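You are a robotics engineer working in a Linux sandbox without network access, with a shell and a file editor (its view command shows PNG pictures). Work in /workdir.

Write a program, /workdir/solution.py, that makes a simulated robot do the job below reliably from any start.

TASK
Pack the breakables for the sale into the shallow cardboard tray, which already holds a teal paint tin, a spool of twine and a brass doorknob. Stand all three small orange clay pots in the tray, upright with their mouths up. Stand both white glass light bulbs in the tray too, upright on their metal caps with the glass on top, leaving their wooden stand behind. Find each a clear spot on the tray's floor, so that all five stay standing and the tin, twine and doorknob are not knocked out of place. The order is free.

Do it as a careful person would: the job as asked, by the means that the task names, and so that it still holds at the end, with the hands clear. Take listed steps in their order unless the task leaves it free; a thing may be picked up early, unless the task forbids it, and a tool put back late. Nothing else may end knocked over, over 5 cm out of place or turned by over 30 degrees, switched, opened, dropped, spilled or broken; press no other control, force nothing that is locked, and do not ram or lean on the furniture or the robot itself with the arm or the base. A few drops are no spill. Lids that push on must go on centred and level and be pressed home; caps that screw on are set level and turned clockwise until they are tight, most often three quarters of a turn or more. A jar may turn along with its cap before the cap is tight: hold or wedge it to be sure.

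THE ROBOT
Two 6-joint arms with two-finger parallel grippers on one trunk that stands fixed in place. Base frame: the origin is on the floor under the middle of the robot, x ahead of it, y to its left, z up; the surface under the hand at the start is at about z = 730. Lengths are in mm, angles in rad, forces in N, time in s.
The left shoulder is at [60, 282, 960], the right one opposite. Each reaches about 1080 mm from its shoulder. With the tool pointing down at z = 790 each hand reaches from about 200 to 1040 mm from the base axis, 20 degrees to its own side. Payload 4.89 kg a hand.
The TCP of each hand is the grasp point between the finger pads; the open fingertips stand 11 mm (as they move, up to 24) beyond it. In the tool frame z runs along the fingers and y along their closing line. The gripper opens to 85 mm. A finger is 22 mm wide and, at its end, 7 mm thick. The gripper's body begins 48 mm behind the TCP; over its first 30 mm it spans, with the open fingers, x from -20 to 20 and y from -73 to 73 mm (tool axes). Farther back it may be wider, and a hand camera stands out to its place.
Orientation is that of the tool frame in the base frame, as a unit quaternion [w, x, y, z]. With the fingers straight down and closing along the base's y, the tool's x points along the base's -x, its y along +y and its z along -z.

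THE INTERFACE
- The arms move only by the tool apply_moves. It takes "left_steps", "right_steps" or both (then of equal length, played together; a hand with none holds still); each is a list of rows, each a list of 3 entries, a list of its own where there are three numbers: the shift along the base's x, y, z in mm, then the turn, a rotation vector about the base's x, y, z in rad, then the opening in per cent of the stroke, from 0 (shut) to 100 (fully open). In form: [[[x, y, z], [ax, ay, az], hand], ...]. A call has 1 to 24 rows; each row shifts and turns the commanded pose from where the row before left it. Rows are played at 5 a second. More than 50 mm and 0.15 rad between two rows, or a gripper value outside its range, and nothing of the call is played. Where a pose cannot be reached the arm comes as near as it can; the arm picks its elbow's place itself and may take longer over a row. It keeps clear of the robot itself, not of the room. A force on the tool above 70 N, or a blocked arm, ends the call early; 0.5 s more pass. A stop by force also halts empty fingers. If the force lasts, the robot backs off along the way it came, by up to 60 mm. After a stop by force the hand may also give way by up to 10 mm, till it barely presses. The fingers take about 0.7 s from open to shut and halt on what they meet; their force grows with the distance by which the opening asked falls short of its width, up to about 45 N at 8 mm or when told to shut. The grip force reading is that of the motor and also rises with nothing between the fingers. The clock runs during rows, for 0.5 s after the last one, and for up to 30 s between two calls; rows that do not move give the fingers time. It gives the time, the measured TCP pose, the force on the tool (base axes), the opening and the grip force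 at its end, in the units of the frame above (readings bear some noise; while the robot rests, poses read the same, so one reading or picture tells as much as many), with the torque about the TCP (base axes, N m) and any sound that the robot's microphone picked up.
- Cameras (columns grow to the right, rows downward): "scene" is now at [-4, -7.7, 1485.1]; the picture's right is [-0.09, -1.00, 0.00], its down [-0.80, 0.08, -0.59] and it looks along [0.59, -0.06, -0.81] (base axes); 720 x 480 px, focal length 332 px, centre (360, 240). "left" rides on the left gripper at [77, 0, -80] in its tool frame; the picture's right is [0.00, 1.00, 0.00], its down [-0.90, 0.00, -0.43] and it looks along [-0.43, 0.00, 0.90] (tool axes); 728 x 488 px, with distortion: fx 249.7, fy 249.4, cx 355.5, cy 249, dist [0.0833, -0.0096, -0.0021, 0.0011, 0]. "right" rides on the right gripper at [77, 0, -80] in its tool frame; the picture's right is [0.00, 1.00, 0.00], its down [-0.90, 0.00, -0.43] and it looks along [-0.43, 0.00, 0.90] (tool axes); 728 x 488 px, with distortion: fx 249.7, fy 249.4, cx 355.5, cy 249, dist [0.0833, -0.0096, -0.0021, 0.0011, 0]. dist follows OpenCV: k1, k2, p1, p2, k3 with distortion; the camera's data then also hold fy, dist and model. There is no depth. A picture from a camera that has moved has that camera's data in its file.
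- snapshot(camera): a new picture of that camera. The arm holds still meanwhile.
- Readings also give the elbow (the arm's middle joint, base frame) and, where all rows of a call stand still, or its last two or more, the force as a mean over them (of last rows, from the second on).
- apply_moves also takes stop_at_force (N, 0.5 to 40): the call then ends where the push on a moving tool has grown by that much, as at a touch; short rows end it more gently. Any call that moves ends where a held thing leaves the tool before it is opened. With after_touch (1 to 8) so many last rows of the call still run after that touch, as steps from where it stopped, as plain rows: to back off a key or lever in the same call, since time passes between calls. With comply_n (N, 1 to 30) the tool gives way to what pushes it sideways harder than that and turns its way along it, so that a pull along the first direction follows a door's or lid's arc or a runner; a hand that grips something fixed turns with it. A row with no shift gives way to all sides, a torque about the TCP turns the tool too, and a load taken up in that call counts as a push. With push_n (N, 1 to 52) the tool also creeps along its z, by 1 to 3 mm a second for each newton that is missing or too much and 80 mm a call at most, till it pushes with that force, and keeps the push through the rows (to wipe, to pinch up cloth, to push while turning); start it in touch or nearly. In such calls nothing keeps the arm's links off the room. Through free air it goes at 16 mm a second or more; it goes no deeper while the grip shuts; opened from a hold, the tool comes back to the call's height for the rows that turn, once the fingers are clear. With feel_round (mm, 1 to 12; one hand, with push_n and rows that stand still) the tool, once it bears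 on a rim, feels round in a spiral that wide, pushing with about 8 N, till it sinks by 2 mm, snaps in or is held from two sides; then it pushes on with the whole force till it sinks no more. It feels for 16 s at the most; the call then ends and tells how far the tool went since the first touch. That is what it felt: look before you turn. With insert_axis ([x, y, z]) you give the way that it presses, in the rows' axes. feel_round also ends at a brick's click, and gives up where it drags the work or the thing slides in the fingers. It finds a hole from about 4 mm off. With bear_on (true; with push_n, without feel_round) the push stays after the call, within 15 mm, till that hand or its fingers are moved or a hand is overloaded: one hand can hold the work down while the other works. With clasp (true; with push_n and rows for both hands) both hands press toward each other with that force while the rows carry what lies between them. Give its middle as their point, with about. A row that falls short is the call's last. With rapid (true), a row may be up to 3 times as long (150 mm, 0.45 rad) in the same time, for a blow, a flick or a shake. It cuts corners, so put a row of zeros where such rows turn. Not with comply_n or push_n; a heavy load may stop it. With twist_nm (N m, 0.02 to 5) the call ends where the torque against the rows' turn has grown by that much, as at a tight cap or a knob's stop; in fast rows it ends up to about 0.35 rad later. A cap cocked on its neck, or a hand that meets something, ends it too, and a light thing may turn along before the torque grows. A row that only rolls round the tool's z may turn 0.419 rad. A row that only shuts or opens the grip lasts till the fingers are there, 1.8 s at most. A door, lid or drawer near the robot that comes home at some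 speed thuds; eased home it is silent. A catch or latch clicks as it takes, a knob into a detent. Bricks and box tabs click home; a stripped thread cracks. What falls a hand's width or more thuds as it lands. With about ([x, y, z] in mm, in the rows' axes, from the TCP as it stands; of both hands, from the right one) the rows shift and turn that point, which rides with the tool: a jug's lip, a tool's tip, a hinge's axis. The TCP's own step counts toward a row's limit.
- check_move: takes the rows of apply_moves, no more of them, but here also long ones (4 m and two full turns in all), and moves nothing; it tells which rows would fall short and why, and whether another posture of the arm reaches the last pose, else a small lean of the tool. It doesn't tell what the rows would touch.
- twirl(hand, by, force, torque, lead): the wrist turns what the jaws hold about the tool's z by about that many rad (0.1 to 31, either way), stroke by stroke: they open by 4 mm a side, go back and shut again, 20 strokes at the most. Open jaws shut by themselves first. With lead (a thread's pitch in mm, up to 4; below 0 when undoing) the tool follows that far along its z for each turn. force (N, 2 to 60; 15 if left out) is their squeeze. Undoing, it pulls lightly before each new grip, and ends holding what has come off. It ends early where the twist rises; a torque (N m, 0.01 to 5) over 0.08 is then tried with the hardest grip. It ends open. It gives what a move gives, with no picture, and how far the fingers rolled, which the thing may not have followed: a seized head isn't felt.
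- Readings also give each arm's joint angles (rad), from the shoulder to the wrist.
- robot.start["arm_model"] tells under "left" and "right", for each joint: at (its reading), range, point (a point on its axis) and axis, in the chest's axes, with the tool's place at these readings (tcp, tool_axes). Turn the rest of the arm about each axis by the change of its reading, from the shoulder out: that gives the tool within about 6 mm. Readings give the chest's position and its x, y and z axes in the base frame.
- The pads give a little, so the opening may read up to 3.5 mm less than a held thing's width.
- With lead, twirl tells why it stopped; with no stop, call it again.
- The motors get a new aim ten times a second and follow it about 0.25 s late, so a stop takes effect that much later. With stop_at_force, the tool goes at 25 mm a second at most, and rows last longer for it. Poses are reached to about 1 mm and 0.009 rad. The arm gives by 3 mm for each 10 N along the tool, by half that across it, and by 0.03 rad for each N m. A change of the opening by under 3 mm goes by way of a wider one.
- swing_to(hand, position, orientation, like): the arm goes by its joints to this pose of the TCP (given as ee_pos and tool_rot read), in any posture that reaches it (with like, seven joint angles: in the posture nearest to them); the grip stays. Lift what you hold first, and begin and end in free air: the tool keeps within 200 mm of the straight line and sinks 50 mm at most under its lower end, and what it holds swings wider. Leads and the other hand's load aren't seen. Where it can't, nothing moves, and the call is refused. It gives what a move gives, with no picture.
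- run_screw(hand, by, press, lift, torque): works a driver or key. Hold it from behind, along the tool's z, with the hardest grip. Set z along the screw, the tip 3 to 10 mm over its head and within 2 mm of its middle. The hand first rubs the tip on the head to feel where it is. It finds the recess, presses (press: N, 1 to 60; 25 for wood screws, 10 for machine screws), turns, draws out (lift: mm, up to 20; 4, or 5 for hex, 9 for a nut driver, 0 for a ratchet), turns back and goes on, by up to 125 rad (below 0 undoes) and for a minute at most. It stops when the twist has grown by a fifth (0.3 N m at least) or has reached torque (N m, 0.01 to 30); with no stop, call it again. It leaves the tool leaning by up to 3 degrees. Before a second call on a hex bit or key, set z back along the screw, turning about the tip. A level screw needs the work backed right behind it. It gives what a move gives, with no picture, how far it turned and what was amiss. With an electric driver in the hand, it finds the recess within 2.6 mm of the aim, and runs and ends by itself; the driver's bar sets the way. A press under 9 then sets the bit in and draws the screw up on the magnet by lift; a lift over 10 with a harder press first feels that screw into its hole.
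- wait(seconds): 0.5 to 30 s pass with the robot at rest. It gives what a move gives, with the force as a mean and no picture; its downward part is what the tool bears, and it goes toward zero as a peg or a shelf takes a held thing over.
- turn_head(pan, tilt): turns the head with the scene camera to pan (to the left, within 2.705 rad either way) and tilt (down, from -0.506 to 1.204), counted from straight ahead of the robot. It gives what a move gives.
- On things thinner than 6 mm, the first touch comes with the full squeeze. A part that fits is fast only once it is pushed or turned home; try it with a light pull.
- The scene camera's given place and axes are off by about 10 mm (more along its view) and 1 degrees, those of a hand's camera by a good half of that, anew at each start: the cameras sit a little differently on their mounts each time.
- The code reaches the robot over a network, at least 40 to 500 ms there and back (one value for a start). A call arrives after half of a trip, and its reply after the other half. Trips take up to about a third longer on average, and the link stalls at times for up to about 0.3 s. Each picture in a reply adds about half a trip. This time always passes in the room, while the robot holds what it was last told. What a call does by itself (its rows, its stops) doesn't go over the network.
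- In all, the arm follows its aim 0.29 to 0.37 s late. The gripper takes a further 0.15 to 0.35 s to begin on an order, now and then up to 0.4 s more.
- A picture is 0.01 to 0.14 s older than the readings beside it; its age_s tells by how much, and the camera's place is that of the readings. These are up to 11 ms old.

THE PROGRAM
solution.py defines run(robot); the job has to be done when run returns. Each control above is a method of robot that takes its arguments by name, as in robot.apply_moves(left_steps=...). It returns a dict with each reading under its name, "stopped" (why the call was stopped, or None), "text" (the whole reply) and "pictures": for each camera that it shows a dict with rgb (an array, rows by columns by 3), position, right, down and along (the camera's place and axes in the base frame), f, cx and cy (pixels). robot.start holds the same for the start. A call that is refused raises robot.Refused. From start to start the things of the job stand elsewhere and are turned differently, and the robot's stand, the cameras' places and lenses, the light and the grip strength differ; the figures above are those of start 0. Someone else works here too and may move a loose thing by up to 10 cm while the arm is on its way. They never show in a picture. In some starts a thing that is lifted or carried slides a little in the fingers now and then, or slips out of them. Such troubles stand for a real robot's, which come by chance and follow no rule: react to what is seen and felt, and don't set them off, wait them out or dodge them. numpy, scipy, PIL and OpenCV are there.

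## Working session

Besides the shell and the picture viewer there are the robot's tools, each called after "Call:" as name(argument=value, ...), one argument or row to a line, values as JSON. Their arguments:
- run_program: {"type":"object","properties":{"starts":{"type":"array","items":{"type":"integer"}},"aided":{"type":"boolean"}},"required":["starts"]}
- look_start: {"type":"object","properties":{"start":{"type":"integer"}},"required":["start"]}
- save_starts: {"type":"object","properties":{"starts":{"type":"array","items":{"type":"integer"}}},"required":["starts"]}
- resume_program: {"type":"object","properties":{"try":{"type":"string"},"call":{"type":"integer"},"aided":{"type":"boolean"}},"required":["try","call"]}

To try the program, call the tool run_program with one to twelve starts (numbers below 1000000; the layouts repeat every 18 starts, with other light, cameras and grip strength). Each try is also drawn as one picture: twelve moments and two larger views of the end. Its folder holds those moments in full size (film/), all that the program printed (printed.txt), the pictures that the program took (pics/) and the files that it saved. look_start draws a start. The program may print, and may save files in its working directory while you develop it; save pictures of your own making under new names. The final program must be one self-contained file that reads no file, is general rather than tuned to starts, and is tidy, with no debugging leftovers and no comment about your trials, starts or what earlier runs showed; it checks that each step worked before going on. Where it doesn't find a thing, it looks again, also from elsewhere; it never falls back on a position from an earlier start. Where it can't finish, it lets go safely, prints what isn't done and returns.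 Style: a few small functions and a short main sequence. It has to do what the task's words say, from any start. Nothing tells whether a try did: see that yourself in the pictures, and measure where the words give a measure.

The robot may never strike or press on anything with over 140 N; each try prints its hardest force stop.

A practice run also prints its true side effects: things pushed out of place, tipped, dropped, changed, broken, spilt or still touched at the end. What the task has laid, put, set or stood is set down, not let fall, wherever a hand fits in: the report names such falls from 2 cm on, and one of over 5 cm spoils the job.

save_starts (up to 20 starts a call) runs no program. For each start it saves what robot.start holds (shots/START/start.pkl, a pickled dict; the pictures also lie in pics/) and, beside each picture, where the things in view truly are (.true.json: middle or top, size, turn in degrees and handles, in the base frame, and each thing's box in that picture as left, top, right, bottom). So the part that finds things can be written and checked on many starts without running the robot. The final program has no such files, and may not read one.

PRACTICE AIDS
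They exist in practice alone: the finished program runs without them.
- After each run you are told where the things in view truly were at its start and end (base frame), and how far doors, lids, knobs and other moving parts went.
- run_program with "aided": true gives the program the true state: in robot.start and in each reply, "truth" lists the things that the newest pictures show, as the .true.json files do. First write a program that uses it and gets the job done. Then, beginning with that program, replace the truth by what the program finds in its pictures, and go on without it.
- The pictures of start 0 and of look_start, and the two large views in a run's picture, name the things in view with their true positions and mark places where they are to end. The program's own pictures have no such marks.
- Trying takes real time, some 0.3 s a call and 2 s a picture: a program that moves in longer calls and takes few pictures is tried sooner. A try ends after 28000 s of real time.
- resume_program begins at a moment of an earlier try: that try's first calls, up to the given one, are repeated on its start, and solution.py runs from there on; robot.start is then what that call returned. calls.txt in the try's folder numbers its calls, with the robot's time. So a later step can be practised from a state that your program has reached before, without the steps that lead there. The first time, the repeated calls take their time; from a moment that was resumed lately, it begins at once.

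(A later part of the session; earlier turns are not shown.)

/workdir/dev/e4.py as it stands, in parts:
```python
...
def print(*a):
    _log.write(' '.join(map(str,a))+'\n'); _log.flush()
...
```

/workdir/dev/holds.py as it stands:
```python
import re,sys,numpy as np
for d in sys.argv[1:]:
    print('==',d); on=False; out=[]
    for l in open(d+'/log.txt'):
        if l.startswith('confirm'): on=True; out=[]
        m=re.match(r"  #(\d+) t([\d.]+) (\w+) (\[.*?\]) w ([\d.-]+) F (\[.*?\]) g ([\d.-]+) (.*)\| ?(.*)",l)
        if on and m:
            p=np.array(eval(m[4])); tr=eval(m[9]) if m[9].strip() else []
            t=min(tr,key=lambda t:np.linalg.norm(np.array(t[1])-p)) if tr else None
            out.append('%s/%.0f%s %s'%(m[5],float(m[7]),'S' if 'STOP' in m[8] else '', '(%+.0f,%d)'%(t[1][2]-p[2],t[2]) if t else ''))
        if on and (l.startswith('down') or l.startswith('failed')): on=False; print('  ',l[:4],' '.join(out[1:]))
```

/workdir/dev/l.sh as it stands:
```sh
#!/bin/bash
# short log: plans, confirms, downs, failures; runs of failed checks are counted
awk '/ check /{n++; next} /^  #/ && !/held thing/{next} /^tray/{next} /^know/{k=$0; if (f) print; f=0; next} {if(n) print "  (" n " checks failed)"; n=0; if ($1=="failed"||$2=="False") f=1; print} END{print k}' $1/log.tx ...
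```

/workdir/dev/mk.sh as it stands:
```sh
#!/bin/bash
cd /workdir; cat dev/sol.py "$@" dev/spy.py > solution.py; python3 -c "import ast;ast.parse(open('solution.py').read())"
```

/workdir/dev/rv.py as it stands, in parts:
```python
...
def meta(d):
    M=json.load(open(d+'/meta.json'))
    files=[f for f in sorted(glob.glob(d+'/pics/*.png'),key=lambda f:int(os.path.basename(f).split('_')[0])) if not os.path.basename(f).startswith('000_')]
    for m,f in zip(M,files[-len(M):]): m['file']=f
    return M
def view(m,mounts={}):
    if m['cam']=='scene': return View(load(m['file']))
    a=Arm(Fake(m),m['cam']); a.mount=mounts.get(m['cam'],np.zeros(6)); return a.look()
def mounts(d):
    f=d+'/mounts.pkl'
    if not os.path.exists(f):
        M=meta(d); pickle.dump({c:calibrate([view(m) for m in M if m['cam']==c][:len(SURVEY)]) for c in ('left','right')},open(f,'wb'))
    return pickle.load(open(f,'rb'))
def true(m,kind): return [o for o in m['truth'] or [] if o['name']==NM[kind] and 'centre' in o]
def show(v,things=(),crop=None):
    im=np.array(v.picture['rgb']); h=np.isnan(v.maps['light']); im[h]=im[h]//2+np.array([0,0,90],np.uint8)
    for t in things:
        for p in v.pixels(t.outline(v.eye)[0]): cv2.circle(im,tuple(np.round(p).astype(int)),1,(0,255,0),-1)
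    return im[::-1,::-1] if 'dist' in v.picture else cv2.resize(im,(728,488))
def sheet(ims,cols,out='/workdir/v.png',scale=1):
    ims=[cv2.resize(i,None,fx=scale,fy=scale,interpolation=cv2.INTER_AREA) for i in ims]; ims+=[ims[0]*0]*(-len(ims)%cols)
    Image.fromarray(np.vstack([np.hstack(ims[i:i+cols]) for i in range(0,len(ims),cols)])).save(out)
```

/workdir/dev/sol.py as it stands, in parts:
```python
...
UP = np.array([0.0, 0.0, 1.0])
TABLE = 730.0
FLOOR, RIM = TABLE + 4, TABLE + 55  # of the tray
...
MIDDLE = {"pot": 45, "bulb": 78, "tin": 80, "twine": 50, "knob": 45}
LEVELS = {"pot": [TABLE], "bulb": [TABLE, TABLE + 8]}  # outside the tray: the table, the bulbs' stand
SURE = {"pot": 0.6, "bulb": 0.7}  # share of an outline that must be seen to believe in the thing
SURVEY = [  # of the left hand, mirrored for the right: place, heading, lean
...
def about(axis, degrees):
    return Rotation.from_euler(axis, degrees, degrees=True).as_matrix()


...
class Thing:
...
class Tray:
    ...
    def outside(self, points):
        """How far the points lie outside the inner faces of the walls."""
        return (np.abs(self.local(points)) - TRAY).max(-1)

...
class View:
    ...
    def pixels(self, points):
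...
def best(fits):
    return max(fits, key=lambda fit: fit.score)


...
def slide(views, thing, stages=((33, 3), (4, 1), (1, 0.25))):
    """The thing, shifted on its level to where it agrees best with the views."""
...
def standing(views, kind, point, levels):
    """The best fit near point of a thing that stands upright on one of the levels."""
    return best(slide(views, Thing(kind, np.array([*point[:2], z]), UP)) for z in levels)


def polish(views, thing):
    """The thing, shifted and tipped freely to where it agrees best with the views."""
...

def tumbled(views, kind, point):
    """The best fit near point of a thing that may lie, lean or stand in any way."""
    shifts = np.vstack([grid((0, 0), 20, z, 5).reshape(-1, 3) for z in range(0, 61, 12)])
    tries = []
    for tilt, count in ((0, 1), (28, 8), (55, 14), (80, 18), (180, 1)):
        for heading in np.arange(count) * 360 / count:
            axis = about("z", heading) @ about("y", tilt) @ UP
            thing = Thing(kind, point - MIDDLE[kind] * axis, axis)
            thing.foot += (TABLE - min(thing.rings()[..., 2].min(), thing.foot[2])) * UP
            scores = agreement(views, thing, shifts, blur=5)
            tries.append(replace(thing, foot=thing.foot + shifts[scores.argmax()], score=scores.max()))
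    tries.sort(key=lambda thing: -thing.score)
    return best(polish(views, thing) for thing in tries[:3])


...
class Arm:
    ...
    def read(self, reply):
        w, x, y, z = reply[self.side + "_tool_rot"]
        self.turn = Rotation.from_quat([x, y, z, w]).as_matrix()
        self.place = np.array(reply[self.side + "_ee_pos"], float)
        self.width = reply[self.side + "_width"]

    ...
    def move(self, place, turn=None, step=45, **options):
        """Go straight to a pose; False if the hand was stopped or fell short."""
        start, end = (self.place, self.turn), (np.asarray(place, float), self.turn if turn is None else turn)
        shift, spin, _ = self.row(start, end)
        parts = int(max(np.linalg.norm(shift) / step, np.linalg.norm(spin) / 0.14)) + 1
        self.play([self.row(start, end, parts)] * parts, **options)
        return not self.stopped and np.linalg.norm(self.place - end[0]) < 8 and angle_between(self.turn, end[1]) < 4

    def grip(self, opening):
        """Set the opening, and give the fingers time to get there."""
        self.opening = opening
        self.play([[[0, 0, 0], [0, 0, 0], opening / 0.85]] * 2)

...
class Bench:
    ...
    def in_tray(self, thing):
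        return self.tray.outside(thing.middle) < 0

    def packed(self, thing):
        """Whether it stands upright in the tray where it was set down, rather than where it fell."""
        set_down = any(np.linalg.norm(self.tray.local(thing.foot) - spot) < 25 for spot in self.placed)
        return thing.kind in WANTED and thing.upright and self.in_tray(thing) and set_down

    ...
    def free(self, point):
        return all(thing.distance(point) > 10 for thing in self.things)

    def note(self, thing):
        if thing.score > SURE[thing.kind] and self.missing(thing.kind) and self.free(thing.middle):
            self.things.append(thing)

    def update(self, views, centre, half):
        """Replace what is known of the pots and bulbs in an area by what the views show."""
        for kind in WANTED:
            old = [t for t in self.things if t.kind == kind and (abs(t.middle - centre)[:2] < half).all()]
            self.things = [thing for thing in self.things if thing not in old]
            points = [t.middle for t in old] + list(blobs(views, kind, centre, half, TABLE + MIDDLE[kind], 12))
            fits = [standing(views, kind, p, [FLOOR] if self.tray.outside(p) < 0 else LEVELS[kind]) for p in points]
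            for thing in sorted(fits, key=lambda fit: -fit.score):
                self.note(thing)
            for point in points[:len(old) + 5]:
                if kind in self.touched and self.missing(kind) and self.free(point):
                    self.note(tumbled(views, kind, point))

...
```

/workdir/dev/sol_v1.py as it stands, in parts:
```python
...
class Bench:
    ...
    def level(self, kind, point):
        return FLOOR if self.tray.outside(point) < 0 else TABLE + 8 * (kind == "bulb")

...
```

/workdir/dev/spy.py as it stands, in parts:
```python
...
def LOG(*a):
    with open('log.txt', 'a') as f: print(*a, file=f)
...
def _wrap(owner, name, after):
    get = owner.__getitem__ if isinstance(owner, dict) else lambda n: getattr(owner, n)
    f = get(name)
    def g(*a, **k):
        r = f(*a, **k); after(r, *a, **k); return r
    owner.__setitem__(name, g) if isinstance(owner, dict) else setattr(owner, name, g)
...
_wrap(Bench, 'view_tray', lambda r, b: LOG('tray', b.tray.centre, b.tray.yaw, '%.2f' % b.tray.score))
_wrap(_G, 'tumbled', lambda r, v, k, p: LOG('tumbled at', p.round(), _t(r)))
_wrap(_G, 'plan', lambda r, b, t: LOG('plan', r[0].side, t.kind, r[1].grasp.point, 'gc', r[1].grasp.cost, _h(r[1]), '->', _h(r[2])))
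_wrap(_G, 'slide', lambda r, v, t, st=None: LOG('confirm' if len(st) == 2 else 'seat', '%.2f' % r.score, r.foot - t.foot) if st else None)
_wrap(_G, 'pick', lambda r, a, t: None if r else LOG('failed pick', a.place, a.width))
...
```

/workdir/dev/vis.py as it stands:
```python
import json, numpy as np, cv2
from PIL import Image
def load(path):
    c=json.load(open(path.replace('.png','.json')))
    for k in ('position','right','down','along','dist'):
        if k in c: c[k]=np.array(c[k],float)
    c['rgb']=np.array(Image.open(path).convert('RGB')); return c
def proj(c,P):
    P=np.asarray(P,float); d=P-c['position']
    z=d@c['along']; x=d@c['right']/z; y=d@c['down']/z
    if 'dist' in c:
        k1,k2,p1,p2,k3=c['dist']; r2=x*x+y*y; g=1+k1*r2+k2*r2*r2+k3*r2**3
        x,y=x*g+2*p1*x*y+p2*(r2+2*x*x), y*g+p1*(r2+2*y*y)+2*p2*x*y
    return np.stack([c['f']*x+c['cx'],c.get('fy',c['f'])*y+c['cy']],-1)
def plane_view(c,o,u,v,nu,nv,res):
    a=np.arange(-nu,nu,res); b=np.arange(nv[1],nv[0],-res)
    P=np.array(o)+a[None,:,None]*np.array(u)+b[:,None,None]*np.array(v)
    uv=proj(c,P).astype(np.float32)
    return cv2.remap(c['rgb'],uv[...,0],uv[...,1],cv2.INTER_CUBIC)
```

```bash
cd /workdir; python3 dev/holds.py runs/013_start{30,25}; for s in 30 25; do echo == $s; dev/l.sh runs/013_start$s; done
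```

```text
== runs/013_start30
   fail 
   down 78.3/27 (-23,0) 78.3/27 (-23,0) 78.3/27 (-23,0) 78.3/27 (-23,1) 78.3/27 (-23,1) 78.3/27 (-23,1) 78.3/27S (-22,0)
   down 76.8/27 (-24,0) 76.8/26 (-24,0) 76.8/27 (-24,0) 74.9/27 (-24,3) 74.9/27 (-24,3) 74.9/27S (-23,3)
   down 85.1/0 (-23,0) 77.3/27 (-23,0) 77.3/27 (-23,0) 77.3/27 (-23,0) 77.3/26 (-23,0) 76.1/27 (-24,1) 76.1/26S (-23,1)
   down 73.4/0 (-23,0) 59.2/21 (-22,0) 59.2/22 (-23,0) 59.2/22 (-22,0) 59.2/22 (-22,1) 59.2/22 (-23,0) 59.2/22 (-23,0) 59.2/22S (-22,0)
   down 72.9/0 (-22,0) 59.5/22 (-22,0) 59.5/22 (-22,0) 59.5/22 (-22,0) 58.5/26 (-22,1) 58.5/26 (-22,1) 58.5/26 (-22,1) 58.5/26S (-21,1)
== runs/013_start25
   down 85.3/0 (-23,0) 76.3/30 (-24,0) 76.3/29 (-24,0) 76.3/29 (-24,0) 76.3/29 (-24,0) 76.3/29 (-24,1) 76.3/28 (-23,1) 76.3/29S (-24,0)
   down 79.2/29 (-23,0) 79.2/28 (-23,0) 79.2/29 (-22,0) 79.2/28 (-23,1) 79.2/29 (-22,0) 79.2/29S (-23,0)
   down 76.9/29 (-23,0) 76.9/29 (-22,0) 76.9/29 (-23,0) 76.9/28 (-23,0) 76.9/29 (-22,0) 76.9/29S (-23,0)
   down 73.2/0 (-22,0) 59.2/23 (-22,1) 59.2/23 (-23,1) 59.2/24 (-22,1) 59.2/24 (-22,1) 58.3/28 (-22,1) 58.0/28 (-22,1) 58.0/28S (-22,1)
   down 59.3/23 (-23,1) 59.3/23 (-24,1) 59.3/24 (-24,1) 58.3/28 (-23,1) 57.2/26 (-18,0) 57.2/26 (-18,0) 57.2/25S (-17,0)
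== 30
plan right pot (0, 0, 58) gc 0.0 [ 366 -413 788] zyx [-10 30 0] c-9.7 -> [ 464 -161 792] zyx [90 30 -0] c-5.9
confirm 0.00 [-16 -16 0]
failed pick [ 397.2 -416.9 839.8] 85.1
know [ 366 -413] | pot 0.94 [364 272 730]; pot 0.90 [591 466 730]; tin 0.86 [ 542 -226 734]; knob 0.93 [ 464 -243 734]; twine 0.47 [ 400 -240 734]; bulb 0.97 [898 18 738]; bulb 0.94 [900 -62 738]; pot 0.96 [ 458 -448 730]
plan right pot (0, 0, 58) gc 0.0 [ 458 -448 788] zyx [-10 30 0] c-10.0 -> [ 463 -161 792] zyx [90 30 -0] c-5.9
confirm 0.96 [0.5 0.5 0 ]
down True [ 1.76 -0.53 0.3 ] 78.3
plan left pot (0, 0, 58) gc 0.0 [364 272 788] zyx [-20 30 -0] c-10.0 -> [439 19 792] zyx [-60 30 0] c-5.9
confirm 0.96 [1.5 0 0 ]
down True [ 0.14 -0.9 2.4 ] 74.9
plan left pot (0, 0, 58) gc 0.0 [591 466 788] zyx [ 10 -30 0] c-9.9 -> [414 -77 792] zyx [-50 -30 -0] c-4.4
confirm 0.91 [-0.5 1.5 0 ]
down True [-0.38 1.72 0.9 ] 76.1
plan left bulb (0, 0, 73) gc 0 [898 18 811] zyx [-40 -32 0] c-8.9 -> [536 8 807] zyx [-40 -32 0] c-9.8
confirm 0.85 [3 1 0]
down True [ 1.89 -0.03 0.3 ] 59.2
plan right bulb (0, 0, 73) gc 0 [900 -62 811] zyx [ 20 -32 -0] c-9.9 -> [533 -86 807] zyx [ 30 -32 0] c-9.8
confirm 0.79 [-4 -0.5 0 ]
down True [ 0.31 0.33 -0.7 ] 58.5
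know [ 475 -102] | tin 0.79 [ 542 -227 734]; knob 0.74 [ 465 -242 734]; twine 0.40 [ 399 -238 734]; pot 0.91 [ 462 -164 734]; pot 0.90 [413 -80 734]; pot 0.88 [434 18 734]; bulb 1.00 [536 -85 734]; bulb 1.00 [536 6 734]
== 25
plan right pot (0, 0, 58) gc 0.0 [ 364 -564 788] zyx [-30 30 0] c-9.9 -> [ 466 -109 792] zyx [90 30 -0] c-4.6
confirm 0.96 [-0.5 0.5 0 ]
down True [ 0.24 -0.13 0.8 ] 76.3
plan left pot (0, 0, 58) gc 0.0 [543 232 788] zyx [-20 -30 0] c-9.8 -> [441 71 792] zyx [-50 -30 -0] c-8.7
confirm 0.95 [-1 0 0]
down True [ 0.68 -0.98 0.2 ] 79.2
plan left pot (0, 0, 58) gc 0.0 [376 358 788] zyx [ 0 30 0] c-9.7 -> [417 -25 792] zyx [-40 30 -0] c-2.2
confirm 0.96 [0 0 0]
down True [-0.47 0.71 0.6 ] 76.9
plan left bulb (0, 0, 73) gc 0 [899 69 811] zyx [-40 -32 0] c-8.7 -> [538 55 807] zyx [-30 -32 -0] c-9.7
confirm 0.80 [0 3.5 0 ]
down True [ 0.35 0.41 -0.3 ] 58.0
plan right bulb (0, 0, 73) gc 0 [902 -9 811] zyx [ 20 -32 -0] c-9.7 -> [537 -36 807] zyx [ 40 -32 0] c-9.7
confirm 0.80 [-4 -1.5 0 ]
down True [-0.11 0.26 -4.7 ] 57.2
know [476 -51] | tin 0.76 [ 545 -175 734]; knob 0.74 [ 468 -191 734]; twine 0.45 [ 402 -187 734]; pot 0.92 [ 467 -110 734]; pot 0.86 [416 -25 734]; pot 0.82 [442 68 734]; bulb 1.00 [541 -35 734]; bulb 1.00 [539 52 734]
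```

View /workdir/runs/013_start30/film.png

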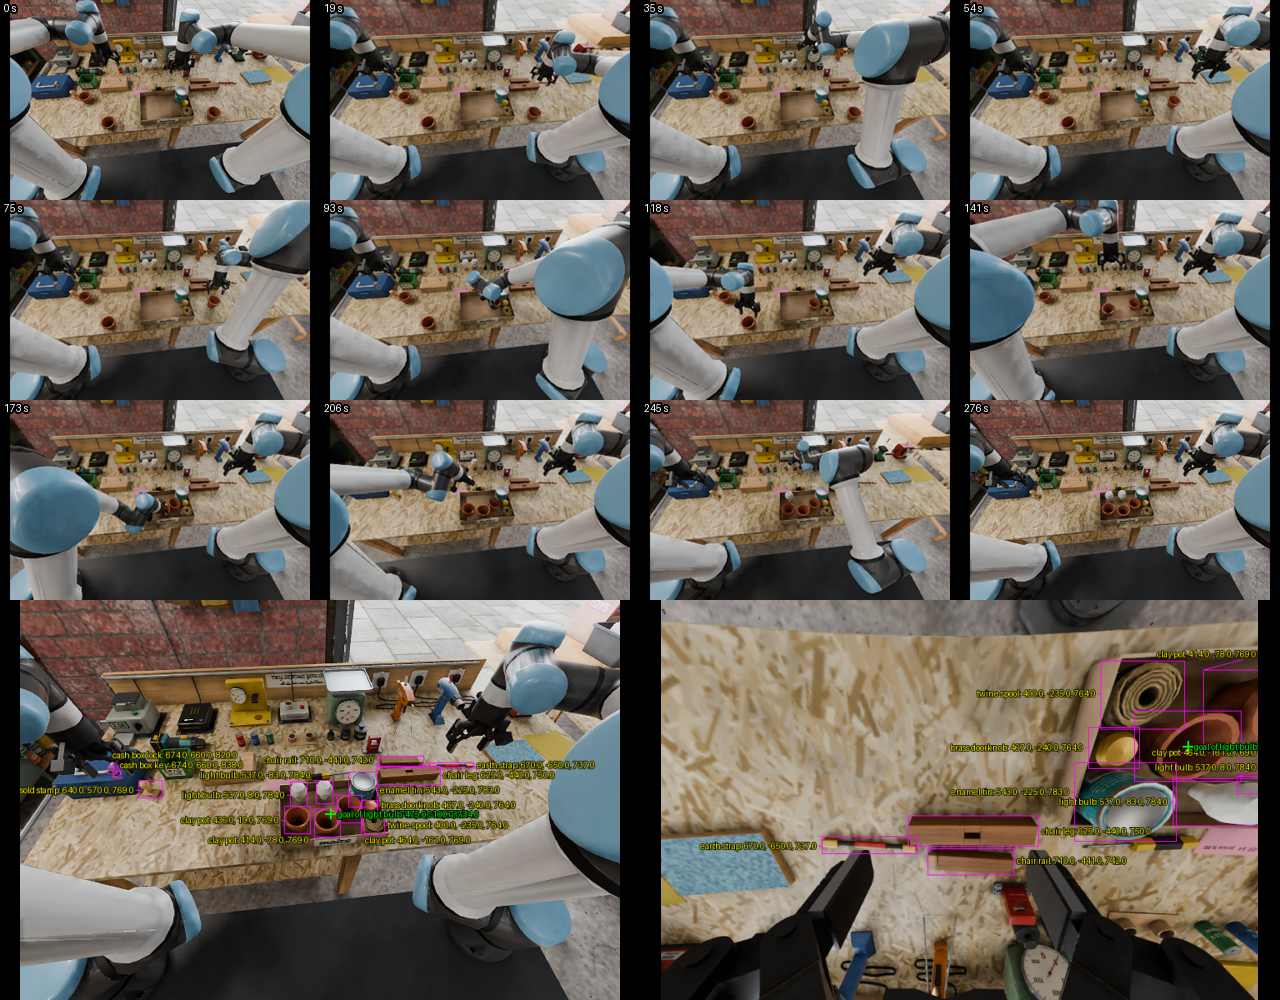

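```bash
cd /workdir; cat > dev/o_mis.py <<'E'


_n = [0]; _pick, _carry, _set = pick, carry, set_down
def pick(arm, take):
    _n[0] += 1; what = SCRIPT.get(_n[0]); LOG('stage', _n[0], what)
    if what == 'slide': take = replace(take, place=take.place + 15 * take.thing.axis)
    return _pick(arm, take)
def carry(bench, arm, to):
    what = SCRIPT.get(_n[0])
    if what == 'block' and bench.in_tray(to.thing):
        other = [t for t in bench.things if bench.packed(t)][0]
        to.place = to.place + other.foot - to.thing.foot + [0, 25, 0]
    if what == 'table':
        _carry(bench, arm, replace(to, place=arm.place + (to.place - arm.place) * 0.4))
        arm.opening = 85; arm.grip(85); arm.grip(to.grasp.shut); return False
    ok = _carry(bench, arm, to)
    if what == 'tip':
        turn = Rotation.from_rotvec(arm.turn[:, 1] * np.radians(65) * (1 if to.turn[2, 0] < 0 else -1) * -1).as_matrix() @ arm.turn
        if turn[2, 2] > -0.5: turn = Rotation.from_rotvec(arm.turn[:, 1] * np.radians(65) * (1 if to.turn[2, 0] < 0 else -1)).as_matrix() @ arm.turn
        arm.move(arm.place, turn); arm.grip(85); arm.grip(to.grasp.shut); return False
    if what == 'fall':
        arm.grip(85); arm.grip(to.grasp.shut); return False
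    return ok
E
echo "SCRIPT = {1: 'slide', 2: 'tip', 4: 'block', 6: 'slide', 7: 'table'}" > dev/o_s.py; dev/mk.sh dev/o_mis.py dev/o_s.py
```

```text
(no output)
```

Call:
run_program(
  starts=[23,24],
  aided=true,
)

```text
start 23: the program ran to its end; ended at 338 s after 243 calls; force stops 0; side effects: light bulb tipped; light bulb was dropped, not set down; claypot was dropped, not set down; clay pot was let fall 8 cm into its place; light bulb was let fall 11 cm into its place; picture: runs/014_start23/film.png
truly, at the start (base frame, mm): clay pot middle [420.0, -313.0, 765.0], turned -28.0 degrees; cob tray top [475.0, -50.0, 734.0], turned -90.0 degrees; clay pot middle [352.0, 375.0, 765.0], turned -3.0 degrees; clay pot middle [506.0, 500.0, 765.0], turned -44.0 degrees; light bulb middle [900.0, 70.0, 788.0], turned -90.0 degrees; light bulb middle [900.0, -10.0, 788.0], turned -90.0 degrees; enamel tin middle [543.0, -175.0, 783.0], turned 180.0 degrees; twine spool middle [400.0, -185.0, 764.0], turned 180.0 degrees; brass doorknob middle [467.0, -190.0, 764.0], turned 180.0 degrees; left screw middle [720.0, 385.0, 806.0], slid to 0.0 (shut 0.0, open 24.0); right screw middle [720.0, 275.0, 806.0], slid to 0.0 (shut 0.0, open 24.0); dead battery box middle [760.0, 540.0, 767.0], turned -90.0 degrees; screw block middle [720.0, 330.0, 760.0], turned -90.0 degrees; sold stamp middle [640.0, 620.0, 769.0], turned -100.0 degrees; chair leg middle [625.0, -390.0, 750.0], turned -90.0 degrees; cash box key middle [674.0, 710.0, 838.0], turned 180.0 degrees
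truly, at the end (base frame, mm): clay pot middle [463.0, -111.0, 769.0], turned 53.0 degrees; cob tray top [475.0, -50.0, 734.0], turned -90.0 degrees; clay pot middle [439.0, 69.0, 769.0], turned -83.0 degrees; clay pot middle [413.0, -30.0, 769.0], turned -95.0 degrees; light bulb middle [538.0, 54.0, 784.0], turned -81.0 degrees; light bulb middle [797.0, -33.0, 754.0], turned -97.0 degrees; enamel tin middle [543.0, -175.0, 783.0], turned 180.0 degrees; twine spool middle [400.0, -185.0, 764.0], turned 180.0 degrees; brass doorknob middle [467.0, -190.0, 764.0], turned 180.0 degrees; chair leg middle [625.0, -390.0, 750.0], turned -90.0 degrees; left screw middle [720.0, 385.0, 806.0], slid to 0.0 (shut 0.0, open 24.0); sold stamp middle [640.0, 620.0, 769.0], turned -100.0 degrees; cash box key middle [674.0, 710.0, 838.0], turned 180.0 degrees; earth strap middle [670.0, -600.0, 737.0], turned -95.0 degrees; cash box lock middle [674.0, 710.0, 820.0], turned to 0.0 degrees (shut 0.0, open 90.0); chair rail middle [710.0, -391.0, 742.0], turned 176.0 degrees
truly, parts that move: left screw slides from 0 (shut) to 24 (open) mm: 0 at the start, 0 to 0 on the way, 0 at the end; right screw slides from 0 (shut) to 24 (open) mm: 0 at the start, 0 to 0 on the way, 0 at the end; spring scale pan slides from 0 (shut) to 24 (open) mm: 0.1 at the start, 0.1 to 0.1 on the way, 0.1 at the end; cash box lock turns from 0 (shut) to 90 (open) degrees: 0 at the start, 0 to 0 on the way, 0 at the end; cash box handle turns from 0 (shut) to 90 (open) degrees: -0 at the start, -0 to -0 on the way, -0 at the end; bulb tester test key slides from 0 (shut) to 4 (open) mm: -0 at the start, -0 to -0 on the way, -0 at the end; cell tester probe slides from 0 (shut) to 22 (open) mm: -0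 at the start, -0 to -0 on the way, -0 at the end
Stopped: no way was found to take the bulb to a clear spot
Done: 3 of 3 pots seen standing in the tray.
Not done: 1 of 2 bulbs seen standing in the tray.
cpu 18

start 24: the program ran to its end; ended at 395 s after 258 calls; force stops 0; side effects: light bulb tipped; claypot was dropped, not set down; clay pot was let fall 8 cm into its place; picture: runs/014_start24/film.png
truly, at the start (base frame, mm): clay pot middle [580.0, -553.0, 765.0], turned -42.0 degrees; cob tray top [525.0, -100.0, 734.0], turned -90.0 degrees; clay pot middle [508.0, 155.0, 765.0], turned 36.0 degrees; clay pot middle [658.0, 472.0, 765.0], turned 173.0 degrees; light bulb middle [950.0, 20.0, 788.0], turned -90.0 degrees; light bulb middle [950.0, -60.0, 788.0], turned -90.0 degrees; enamel tin middle [593.0, -225.0, 783.0], turned 180.0 degrees; twine spool middle [450.0, -235.0, 764.0], turned 180.0 degrees; brass doorknob middle [517.0, -240.0, 764.0], turned 180.0 degrees; left screw middle [770.0, 335.0, 806.0], slid to 0.0 (shut 0.0, open 24.0); right screw middle [770.0, 225.0, 806.0], slid to 0.0 (shut 0.0, open 24.0); screw block middle [770.0, 280.0, 760.0], turned -90.0 degrees; cob tray middle [525.0, -100.0, 757.0], turned -90.0 degrees; sale ticket middle [700.0, 70.0, 731.0], turned -92.0 degrees; chair leg middle [675.0, -440.0, 750.0], turned -90.0 degrees; dead battery box middle [810.0, 490.0, 767.0], turned -90.0 degrees
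truly, at the end (base frame, mm): clay pot middle [513.0, -162.0, 769.0], turned -2.0 degrees; cob tray top [525.0, -100.0, 734.0], turned -90.0 degrees; clay pot middle [489.0, 22.0, 769.0], turned 17.0 degrees; clay pot middle [467.0, -76.0, 769.0], turned 111.0 degrees; light bulb middle [586.0, 3.0, 784.0], turned -90.0 degrees; light bulb middle [572.0, -72.0, 758.0], turned -169.0 degrees; enamel tin middle [593.0, -225.0, 783.0], turned 180.0 degrees; twine spool middle [450.0, -235.0, 764.0], turned 180.0 degrees; brass doorknob middle [517.0, -240.0, 764.0], turned 180.0 degrees; cob tray middle [525.0, -100.0, 757.0], turned -90.0 degrees; chair leg middle [675.0, -440.0, 750.0], turned -90.0 degrees; long screwdriver middle [709.0, -111.0, 742.0], turned -85.0 degrees; chair rail middle [760.0, -441.0, 742.0], turned 176.0 degrees; earth strap middle [720.0, -650.0, 737.0], turned -95.0 degrees
truly, parts that move: left screw slides from 0 (shut) to 24 (open) mm: 0 at the start, 0 to 0 on the way, 0 at the end; right screw slides from 0 (shut) to 24 (open) mm: 0 at the start, 0 to 0 on the way, 0 at the end; cash box lock turns from 0 (shut) to 90 (open) degrees: 0 at the start, 0 to 0 on the way, 0 at the end; spring scale pan slides from 0 (shut) to 24 (open) mm: 0.1 at the start, 0.1 to 0.1 on the way, 0.1 at the end; cash box handle turns from 0 (shut) to 90 (open) degrees: -0 at the start, -0 to -0 on the way, -0 at the end; cash box lid turns from 0 (shut) to 108 (open) degrees: -0 at the start, -0 to -0 on the way, -0 at the end; cell tester probe slides from 0 (shut) to 22 (open) mm: -0 at the start, -0 to -0 on the way, -0 at the end; bulb tester test key slides from 0 (shut) to 4 (open) mm: -0 at the start, -0 to -0 on the way, -0 at the end
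Stopped: no way was found to take the bulb to a clear spot
Done: 3 of 3 pots seen standing in the tray.
Not done: 1 of 2 bulbs seen standing in the tray.
cpu 24
```

```bash
cd /workdir; for s in 23 24; do echo == $s; dev/l.sh runs/014_start$s 250 | sed 's/tin 0.*twine [^;]*;//'; done;  python3 dev/holds.py runs/014_start{23,24} | cut -c1-200
```

```text
== 23
plan right pot (0, 0, 58) gc 0.0 [ 419 -315 788] zyx [10 30 -0] c-10.0 -> [ 463 -113 792] zyx [90 30 -0] c-4.6
stage 1 slide
confirm 0.96 [0 0.5 0 ]
seat 0.46 [-1 0 0]
down True [ 0.16 -0.02 14.3 ] 79.1
plan left pot (0, 0, 58) gc 0.0 [352 374 788] zyx [ 0 30 0] c-9.9 -> [439 70 792] zyx [-60 30 0] c-5.8
stage 2 tip
confirm 0.96 [0 1 0]
failed carry [440.6 69.3 883.4] 62.5
know [441 69] | pot 0.92 [505 498 730]; bulb 0.98 [898 67 738]; bulb 0.93 [899 -12 738];  pot 0.93 [458 42 734]; pot 0.91 [ 463 -111 734]
plan left pot (0, 0, 58) gc 0.0 [458 42 792] zyx [-40 -30 0] c-10.0 -> [439 70 792] zyx [-50 -30 -0] c-9.2
stage 3 None
confirm 0.95 [0 1 0]
down True [-0.24 -1.02 -0.4 ] 76.9
plan left pot (0, 0, 58) gc 0.0 [505 498 788] zyx [10 30 -0] c-9.7 -> [413 -27 792] zyx [-40 30 -0] c-2.1
stage 4 block
confirm 0.96 [1.5 1 0 ]
down False [ 0.6 3.45 70.9 ] 77.8
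know [506 498] | bulb 0.98 [898 67 738]; bulb 0.93 [899 -12 738];  pot 0.93 [ 464 -112 734]; pot 0.86 [438 69 734]; pot 0.92 [505 496 730]
plan left pot (0, 0, 58) gc 0.0 [505 496 788] zyx [10 30 -0] c-9.7 -> [413 -27 792] zyx [-40 30 -0] c-2.3
stage 5 None
confirm 0.96 [1 0.5 0 ]
down True [ 1.01 -2.71 0.9 ] 78.0
plan left bulb (0, 0, 73) gc 0 [898 67 811] zyx [-40 -32 0] c-8.7 -> [536 54 807] zyx [-30 -32 -0] c-9.7
stage 6 slide
confirm 0.96 [1.5 3 0 ]
seat 0.56 [ 3 -2 0]
down True [-0.07 -0.38 16.8 ] 59.6
plan right bulb (0, 0, 73) gc 0 [899 -12 811] zyx [ 20 -32 -0] c-9.7 -> [533 -38 807] zyx [ 40 -32 0] c-9.7
stage 7 table
confirm 0.79 [-2 -0.5 0 ]
failed carry [750.6 -23.6 897.6] 49.3
tumbled at [799 -44 808] bulb 0.95 [747 -27 761] tilt 91 [ 0.99 -0.17 -0.01]
know [751 -24] |  pot 0.90 [ 462 -112 734]; pot 0.88 [412 -30 734]; pot 0.82 [438 69 734]; bulb 1.00 [538 53 734]; bulb 0.95 [747 -27 761] tilt 91 [ 0.99 -0.17 -0.01]
know [475 -52] | bulb 0.95 [747 -27 761] tilt 91 [ 0.99 -0.17 -0.01];  pot 0.87 [ 462 -113 734]; pot 0.82 [437 68 734]; pot 0.79 [411 -31 734]; bulb 1.00 [538 52 734]
== 24
plan right pot (0, 0, 58) gc 0.0 [ 580 -554 788] zyx [-20 -30 0] c-9.9 -> [ 514 -162 792] zyx [ 20 -30 0] c-7.6
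stage 1 slide
confirm 0.94 [-1 0.5 0 ]
seat 0.70 [-2 -1 0]
down True [ 0.58 0.09 15.9 ] 73.6
plan left pot (0, 0, 58) gc 0.0 [510 155 788] zyx [-30 -30 0] c-9.8 -> [490 19 792] zyx [-50 -30 -0] c-9.3
stage 2 tip
confirm 0.94 [-2.5 0.5 0 ]
failed carry [490.6 18.6 882.5] 62.3
tumbled at [503 -1 775] pot 0.95 [484 33 761] tilt 82 [ 0.5 -0.86 0.14]
know [491 19] | pot 0.91 [658 472 730]; bulb 0.93 [950 18 738]; bulb 0.85 [949 -62 738];  pot 0.88 [ 513 -163 734]; pot 0.95 [484 33 761] tilt 82 [ 0.5 -0.86 0.14]
tumbled at [506 -6 767] pot 0.95 [484 33 760] tilt 82 [ 0.5 -0.86 0.14]
plan left pot (0, 0, 58) gc 3.5999999999999996 [512 -17 768] zyx [-68 33 -12] c-4.5 -> [489 21 792] zyx [-60 -48 0] c-8.2
stage 3 None
confirm 0.96 [1 0 0]
down True [0.19 1.08 0.2 ] 76.3
plan left pot (0, 0, 58) gc 0.0 [658 472 788] zyx [ 10 -30 0] c-9.9 -> [466 -75 792] zyx [-50 -30 -0] c-4.4
stage 4 block
confirm 0.90 [-1 -1 0]
down False [ 0.5 -1.45 71.6 ] 75.3
know [657 472] | bulb 0.93 [950 18 738]; bulb 0.85 [949 -62 738];  pot 0.88 [ 514 -163 734]; pot 0.85 [489 22 734]; pot 0.94 [657 473 730]
plan left pot (0, 0, 58) gc 0.0 [657 473 788] zyx [ 10 -30 0] c-9.9 -> [466 -75 792] zyx [-50 -30 -0] c-4.4
stage 5 None
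confirm 0.91 [-2 0.5 0 ]
down True [ 0.38 -0.9 1 ] 74.7
plan left bulb (0, 0, 73) gc 0 [950 18 811] zyx [-40 -32 0] c-8.8 -> [587 4 807] zyx [-40 -32 0] c-9.7
stage 6 slide
confirm 0.91 [0 1.5 0 ]
seat 0.51 [-2 0 0]
down True [-2.54 -0.93 15.9 ] 59.7
plan right bulb (0, 0, 73) gc 0 [949 -62 811] zyx [ 20 -32 -0] c-9.9 -> [584 -88 807] zyx [ 20 -32 -0] c-9.4
stage 7 table
confirm 0.78 [1 0 0]
failed carry [804.7 -72.3 899.8] 48.8
tumbled at [797 -4 808] bulb 0.95 [798 -64 760] tilt 88 [0.18 0.98 0.04]
know [805 -72] |  pot 0.89 [468 -77 734]; pot 0.83 [490 22 734]; pot 0.82 [ 513 -162 734]; bulb 1.00 [586 3 734]; bulb 0.95 [798 -64 760] tilt 88 [0.18 0.98 0.04]
 (10 checks failed)
plan left bulb (0, 0, 73) gc 0 [811 7 764] zyx [ 53 51 -32] c6.2 -> [584 -90 807] zyx [-50 -32 0] c-9.4
stage 8 None
confirm 0.75 [0 2 0]
down True [-0.43 -0.11 2.5 ] 58.9
tumbled at [558 -60 808] bulb 0.95 [ 598 -108 734] tilt 60 [-0.49 0.72 0.5 ]
know [ 526 -100] |  pot 0.88 [468 -77 734]; pot 0.85 [ 513 -162 734]; pot 0.81 [489 22 734]; bulb 1.00 [586 4 734]; bulb 0.95 [ 598 -108 734] tilt 60 [-0.49 0.72 0.5 ]
== runs/014_start23
   down 85.1/0 (-37,0) 79.1/26 (-37,0) 79.1/26 (-37,0) 79.1/27 (-37,0) 79.1/27 (-37,1) 79.1/27 (-37,0) 79.1/26S (-37,0) 79.1/27 (-37,0)
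   fail 79.1/27 (-22,0) 79.1/26 (-22,0) 79.1/26 (-22,0) 79.1/26 (-21,1) 79.1/27 (-9,64) 84.9/0 (-112,4) 62.5/0 (-114,0)
   down 76.9/26 (-22,0) 76.9/27 (-22,0) 76.9/28 (-22,0) 76.9/27 (-23,0) 76.9/27 (-22,1) 76.9/27S (-22,0)
   down 78.6/26 (-23,0) 78.6/27 (-23,0) 78.6/27 (-23,0) 78.6/27 (-22,0) 77.8/26S (-23,1)
   down 78.0/27 (-24,0) 78.0/27 (-23,0) 78.0/27 (-24,0) 78.0/27 (-23,0) 78.0/27 (-23,0) 78.0/27S (-23,0)
   down 73.3/0 (-40,0) 59.6/22 (-39,0) 59.6/22 (-39,0) 59.6/23 (-39,0) 59.6/23 (-39,1) 59.6/23 (-39,1) 59.6/23S (-39,1) 59.6/23 (-39,1)
   fail 73.1/0 (-24,0) 59.4/22 (-24,1) 59.4/22 (-25,1) 59.4/22 (-25,1) 59.4/22 (-24,1) 85.1/0 (-144,77) 49.3/0 (-144,77)
== runs/014_start24
   down 73.6/37 (-39,0) 73.6/37 (-38,0) 73.6/36 (-38,0) 73.6/37 (-38,0) 73.6/37S (-39,0) 73.6/37 (-39,0)
   fail 73.9/37 (-22,0) 73.9/37 (-22,0) 73.9/36 (-22,0) 73.9/37 (-21,0) 73.9/37 (-10,66) 85.2/0 (-116,81) 62.3/0 (-118,82)
   down 76.6/36 (-4,82) 76.6/37 (-4,81) 76.6/37 (-4,81) 76.3/37 (-23,0) 76.3/36 (-22,1) 76.3/36S (-23,0)
   down 85.0/0 (-24,0) 75.3/36 (-24,0) 75.3/37 (-24,0) 75.3/37 (-24,0) 75.3/37 (-24,0) 75.3/37S (-24,1)
   down 85.3/0 (-24,0) 74.7/37 (-24,0) 74.7/37 (-23,0) 74.7/37 (-23,0) 74.7/37 (-24,1) 74.7/37 (-23,1) 74.7/36S (-23,0)
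   down 73.0/0 (-39,0) 59.7/30 (-38,0) 59.7/31 (-38,0) 59.7/30 (-38,0) 59.7/30 (-38,0) 59.7/30 (-38,0) 59.7/30S (-39,0) 59.7/31 (-39,0)
   fail 59.3/36 (-22,2) 59.3/36 (-23,2) 59.3/36 (-23,2) 59.3/36 (-23,2) 85.1/0 (-146,77) 48.8/0 (-146,77)
   down 58.9/36 (-10,77) 58.9/35 (-10,77) 58.9/36 (-10,77) 58.9/36 (-23,12) 58.9/36 (-24,12) 58.9/36 (-23,12) 58.9/36S (-24,12)
```

```bash
cd /workdir; tail -45 runs/014_start23/log.txt | grep check | cut -c1-150 | awk 'NR%6==1'; grep -c check runs/014_start23/log.txt; python3 - <<'E'
s=open('dev/sol.py').read()
s=s.replace('''def tumbled(views, kind, point):
    """The best fit near point of a thing that may lie, lean or stand in any way."""
''','''def lying(views, guess, level):
    """The best fit near the guess of a thing that rests on its side on a level."""
    tilt, height = RESTING[guess.kind]
    fits = []
    for heading in np.degrees(np.arctan2(guess.axis[1], guess.axis[0])) + np.arange(-12, 13, 2):
        axis = about("z", heading) @ about("y", tilt) @ UP
        foot = guess.middle - MIDDLE[guess.kind] * axis
        fits.append(slide(views, Thing(guess.kind, np.array([*foot[:2], level + height]), axis), ((9, 1.5), (1, 0.5))))
    return best(fits)


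def tumbled(views, kind, point, level):
    """The best fit near point of a thing that has fallen: on its side, unless it clearly leans or stands."""
''')
s=s.replace('''thing.foot += (TABLE - min(''','''thing.foot += (level - min(''')
s=s.replace('''    return best(polish(views, thing) for thing in tries[:3])
''','''    free = best(polish(views, thing) for thing in tries[:3])
    resting = lying(views, free, level)
    return resting if resting.score > free.score - 0.1 else free
''')
s=s.replace('''SURE = {''','''RESTING = {"pot": (82, 26), "bulb": (77, 13)}  # on its side: the tilt of its axis, the height of its foot
SURE = {''')
s=s.replace('''            fits = [standing(views, kind, p, [FLOOR] if self.tray.outside(p) < 0 else LEVELS[kind]) for p in points]
''','''            fits = [standing(views, kind, point, self.levels(kind, point)) for point in points]
''')
s=s.replace("self.note(tumbled(views, kind, point))","self.note(tumbled(views, kind, point, self.levels(kind, point)[0]))")
s=s.replace('''    def packed(self, thing):''','''    def levels(self, kind, point):
        return [FLOOR] if self.tray.outside(point) < 0 else LEVELS[kind]

    def packed(self, thing):''')
open('dev/sol.py','w').write(s)
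s=open('dev/spy.py').read()
s=s.replace("lambda r, v, k, p: LOG('tumbled","lambda r, v, k, p, l: LOG('tumbled").replace("_wrap(_G, 'slide', lambda r, v, t, st=None: LOG('confirm' if len(st) == 2 else 'seat', '%.2f' % r.score, r.foot - t.foot) if st else None)","_wrap(_G, 'slide', lambda r, v, t, st=None: LOG('confirm' if len(st) == 2 else 'seat', '%.2f' % r.score, r.foot - t.foot) if len(v) == 1 else None)")
open('dev/spy.py','w').write(s)
E
cat > dev/t_lie.py <<'E'
from rv import *
ims=[]
for d in sys.argv[1:]:
    M=meta(d); mo=mounts(d)
    for a,b in zip(M[7:],M[8:]):
        if a['cam']!=b['cam'] or b['n']-a['n']>4 or a['read'][a['cam']+'_width']<84 or a['read'][a['cam']+'_ee_pos'][2]<950: continue
        for kind in ('pot','bulb'):
            for o in true(b,kind):
                c=np.array(o['centre'])
                if o['tilt']>15 and np.linalg.norm(c[:2]-b['read'][b['cam']+'_ee_pos'][:2])<330:
                    V=[view(a,mo),view(b,mo)]; lvl=734 if round(c[2]) in (758,765) or o['tilt']<70 else 730
                    t0=time.time(); t=tumbled(V,kind,c+[5,5,20],lvl); f=polish(V,t); r=lying(V,f,lvl); h={'pot':35.5,'bulb':50}[kind]
                    print(d[-11:],kind,'true tilt',o['tilt'],'est %.0f'%np.degrees(np.arccos(t.axis[2])),'%.2f free %.2f rest %.2f'%(t.score,f.score,r.score),'err',t.foot+h*t.axis-c,'head %.0f'%np.degrees(np.arctan2(t.axis[1],t.axis[0])),'%.1fs'%(time.time()-t0))
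                    for v in V:
                        u,w=v.pixels(t.middle); im=show(v,[t])[::-1,::-1]; im=cv2.getRectSubPix(np.ascontiguousarray(im),(130,130),(float(u),float(w))); ims.append(cv2.resize(im[::-1,::-1],None,fx=2,fy=2))
sheet(ims[:24],6)
E
cd dev; python3 t_lie.py ../runs/014_start2[34] ../runs/011_start3[12]
```

```text
  #223 check right hand would fall short: row 1, 2, 3, 4 (row 1: joint 3 at its end (1 is at the shoulder); short by 201.0 mm and 0.471 rad; no clear 
  #229 check right hand would fall short: row 1, 2, 3, 4 (row 1: joint 3 at its end (1 is at the shoulder); short by 166.0 mm and 0.314 rad; no clear 
  #236 check left hand would fall short: row 1, 2, 3, 4 (row 1: joint 3 at its end (1 is at the shoulder); short by 244.0 mm and 0.401 rad; no clear p
  #242 check left hand would fall short: row 1, 2, 3, 4 (row 1: joint 3 at its end (1 is at the shoulder); short by 208.0 mm and 0.314 rad; no clear p
20
014_start23 bulb true tilt 77 est 77 0.95 free 0.95 rest 0.95 err [-0.81 -1.65  0.25] head -14 1.1s
014_start23 bulb true tilt 77 est 77 0.94 free 0.94 rest 0.94 err [ 2.22 -1.06  0.25] head -17 1.2s
014_start23 bulb true tilt 77 est 77 0.82 free 0.82 rest 0.82 err [-10.27  -0.02   0.25] head -15 1.3s
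014_start24 pot true tilt 82 est 82 0.95 free 0.95 rest 0.95 err [-0.67  1.27 -0.06] head -60 1.3s
014_start24 pot true tilt 82 est 82 0.95 free 0.95 rest 0.95 err [-0.77  1.18 -0.06] head -60 1.4s
014_start24 pot true tilt 82 est 82 0.95 free 0.95 rest 0.95 err [-0.72  1.15 -0.06] head -60 1.3s
014_start24 bulb true tilt 77 est 77 0.94 free 0.95 rest 0.94 err [-0.39 -0.42  0.25] head 82 1.3s
014_start24 bulb true tilt 77 est 77 0.69 free 0.69 rest 0.69 err [ 2.98 -1.36  0.25] head 89 1.2s
014_start24 bulb true tilt 77 est 77 0.41 free 0.40 rest 0.40 err [ -0.26 -24.33   0.25] head 72 1.3s
014_start24 bulb true tilt 77 est 77 0.90 free 0.95 rest 0.90 err [ 1.12 -0.69  0.25] head 126 1.5s
011_start31 pot true tilt 82 est 82 0.94 free 0.95 rest 0.94 err [-0.4   0.44 -0.06] head -100 1.6s
011_start31 pot true tilt 82 est 82 0.95 free 0.95 rest 0.95 err [-0.38  1.23 -0.06] head -100 1.6s
011_start32 pot true tilt 82 est 82 0.94 free 0.94 rest 0.94 err [ 0.85 -0.5  -0.06] head -89 1.3s
```

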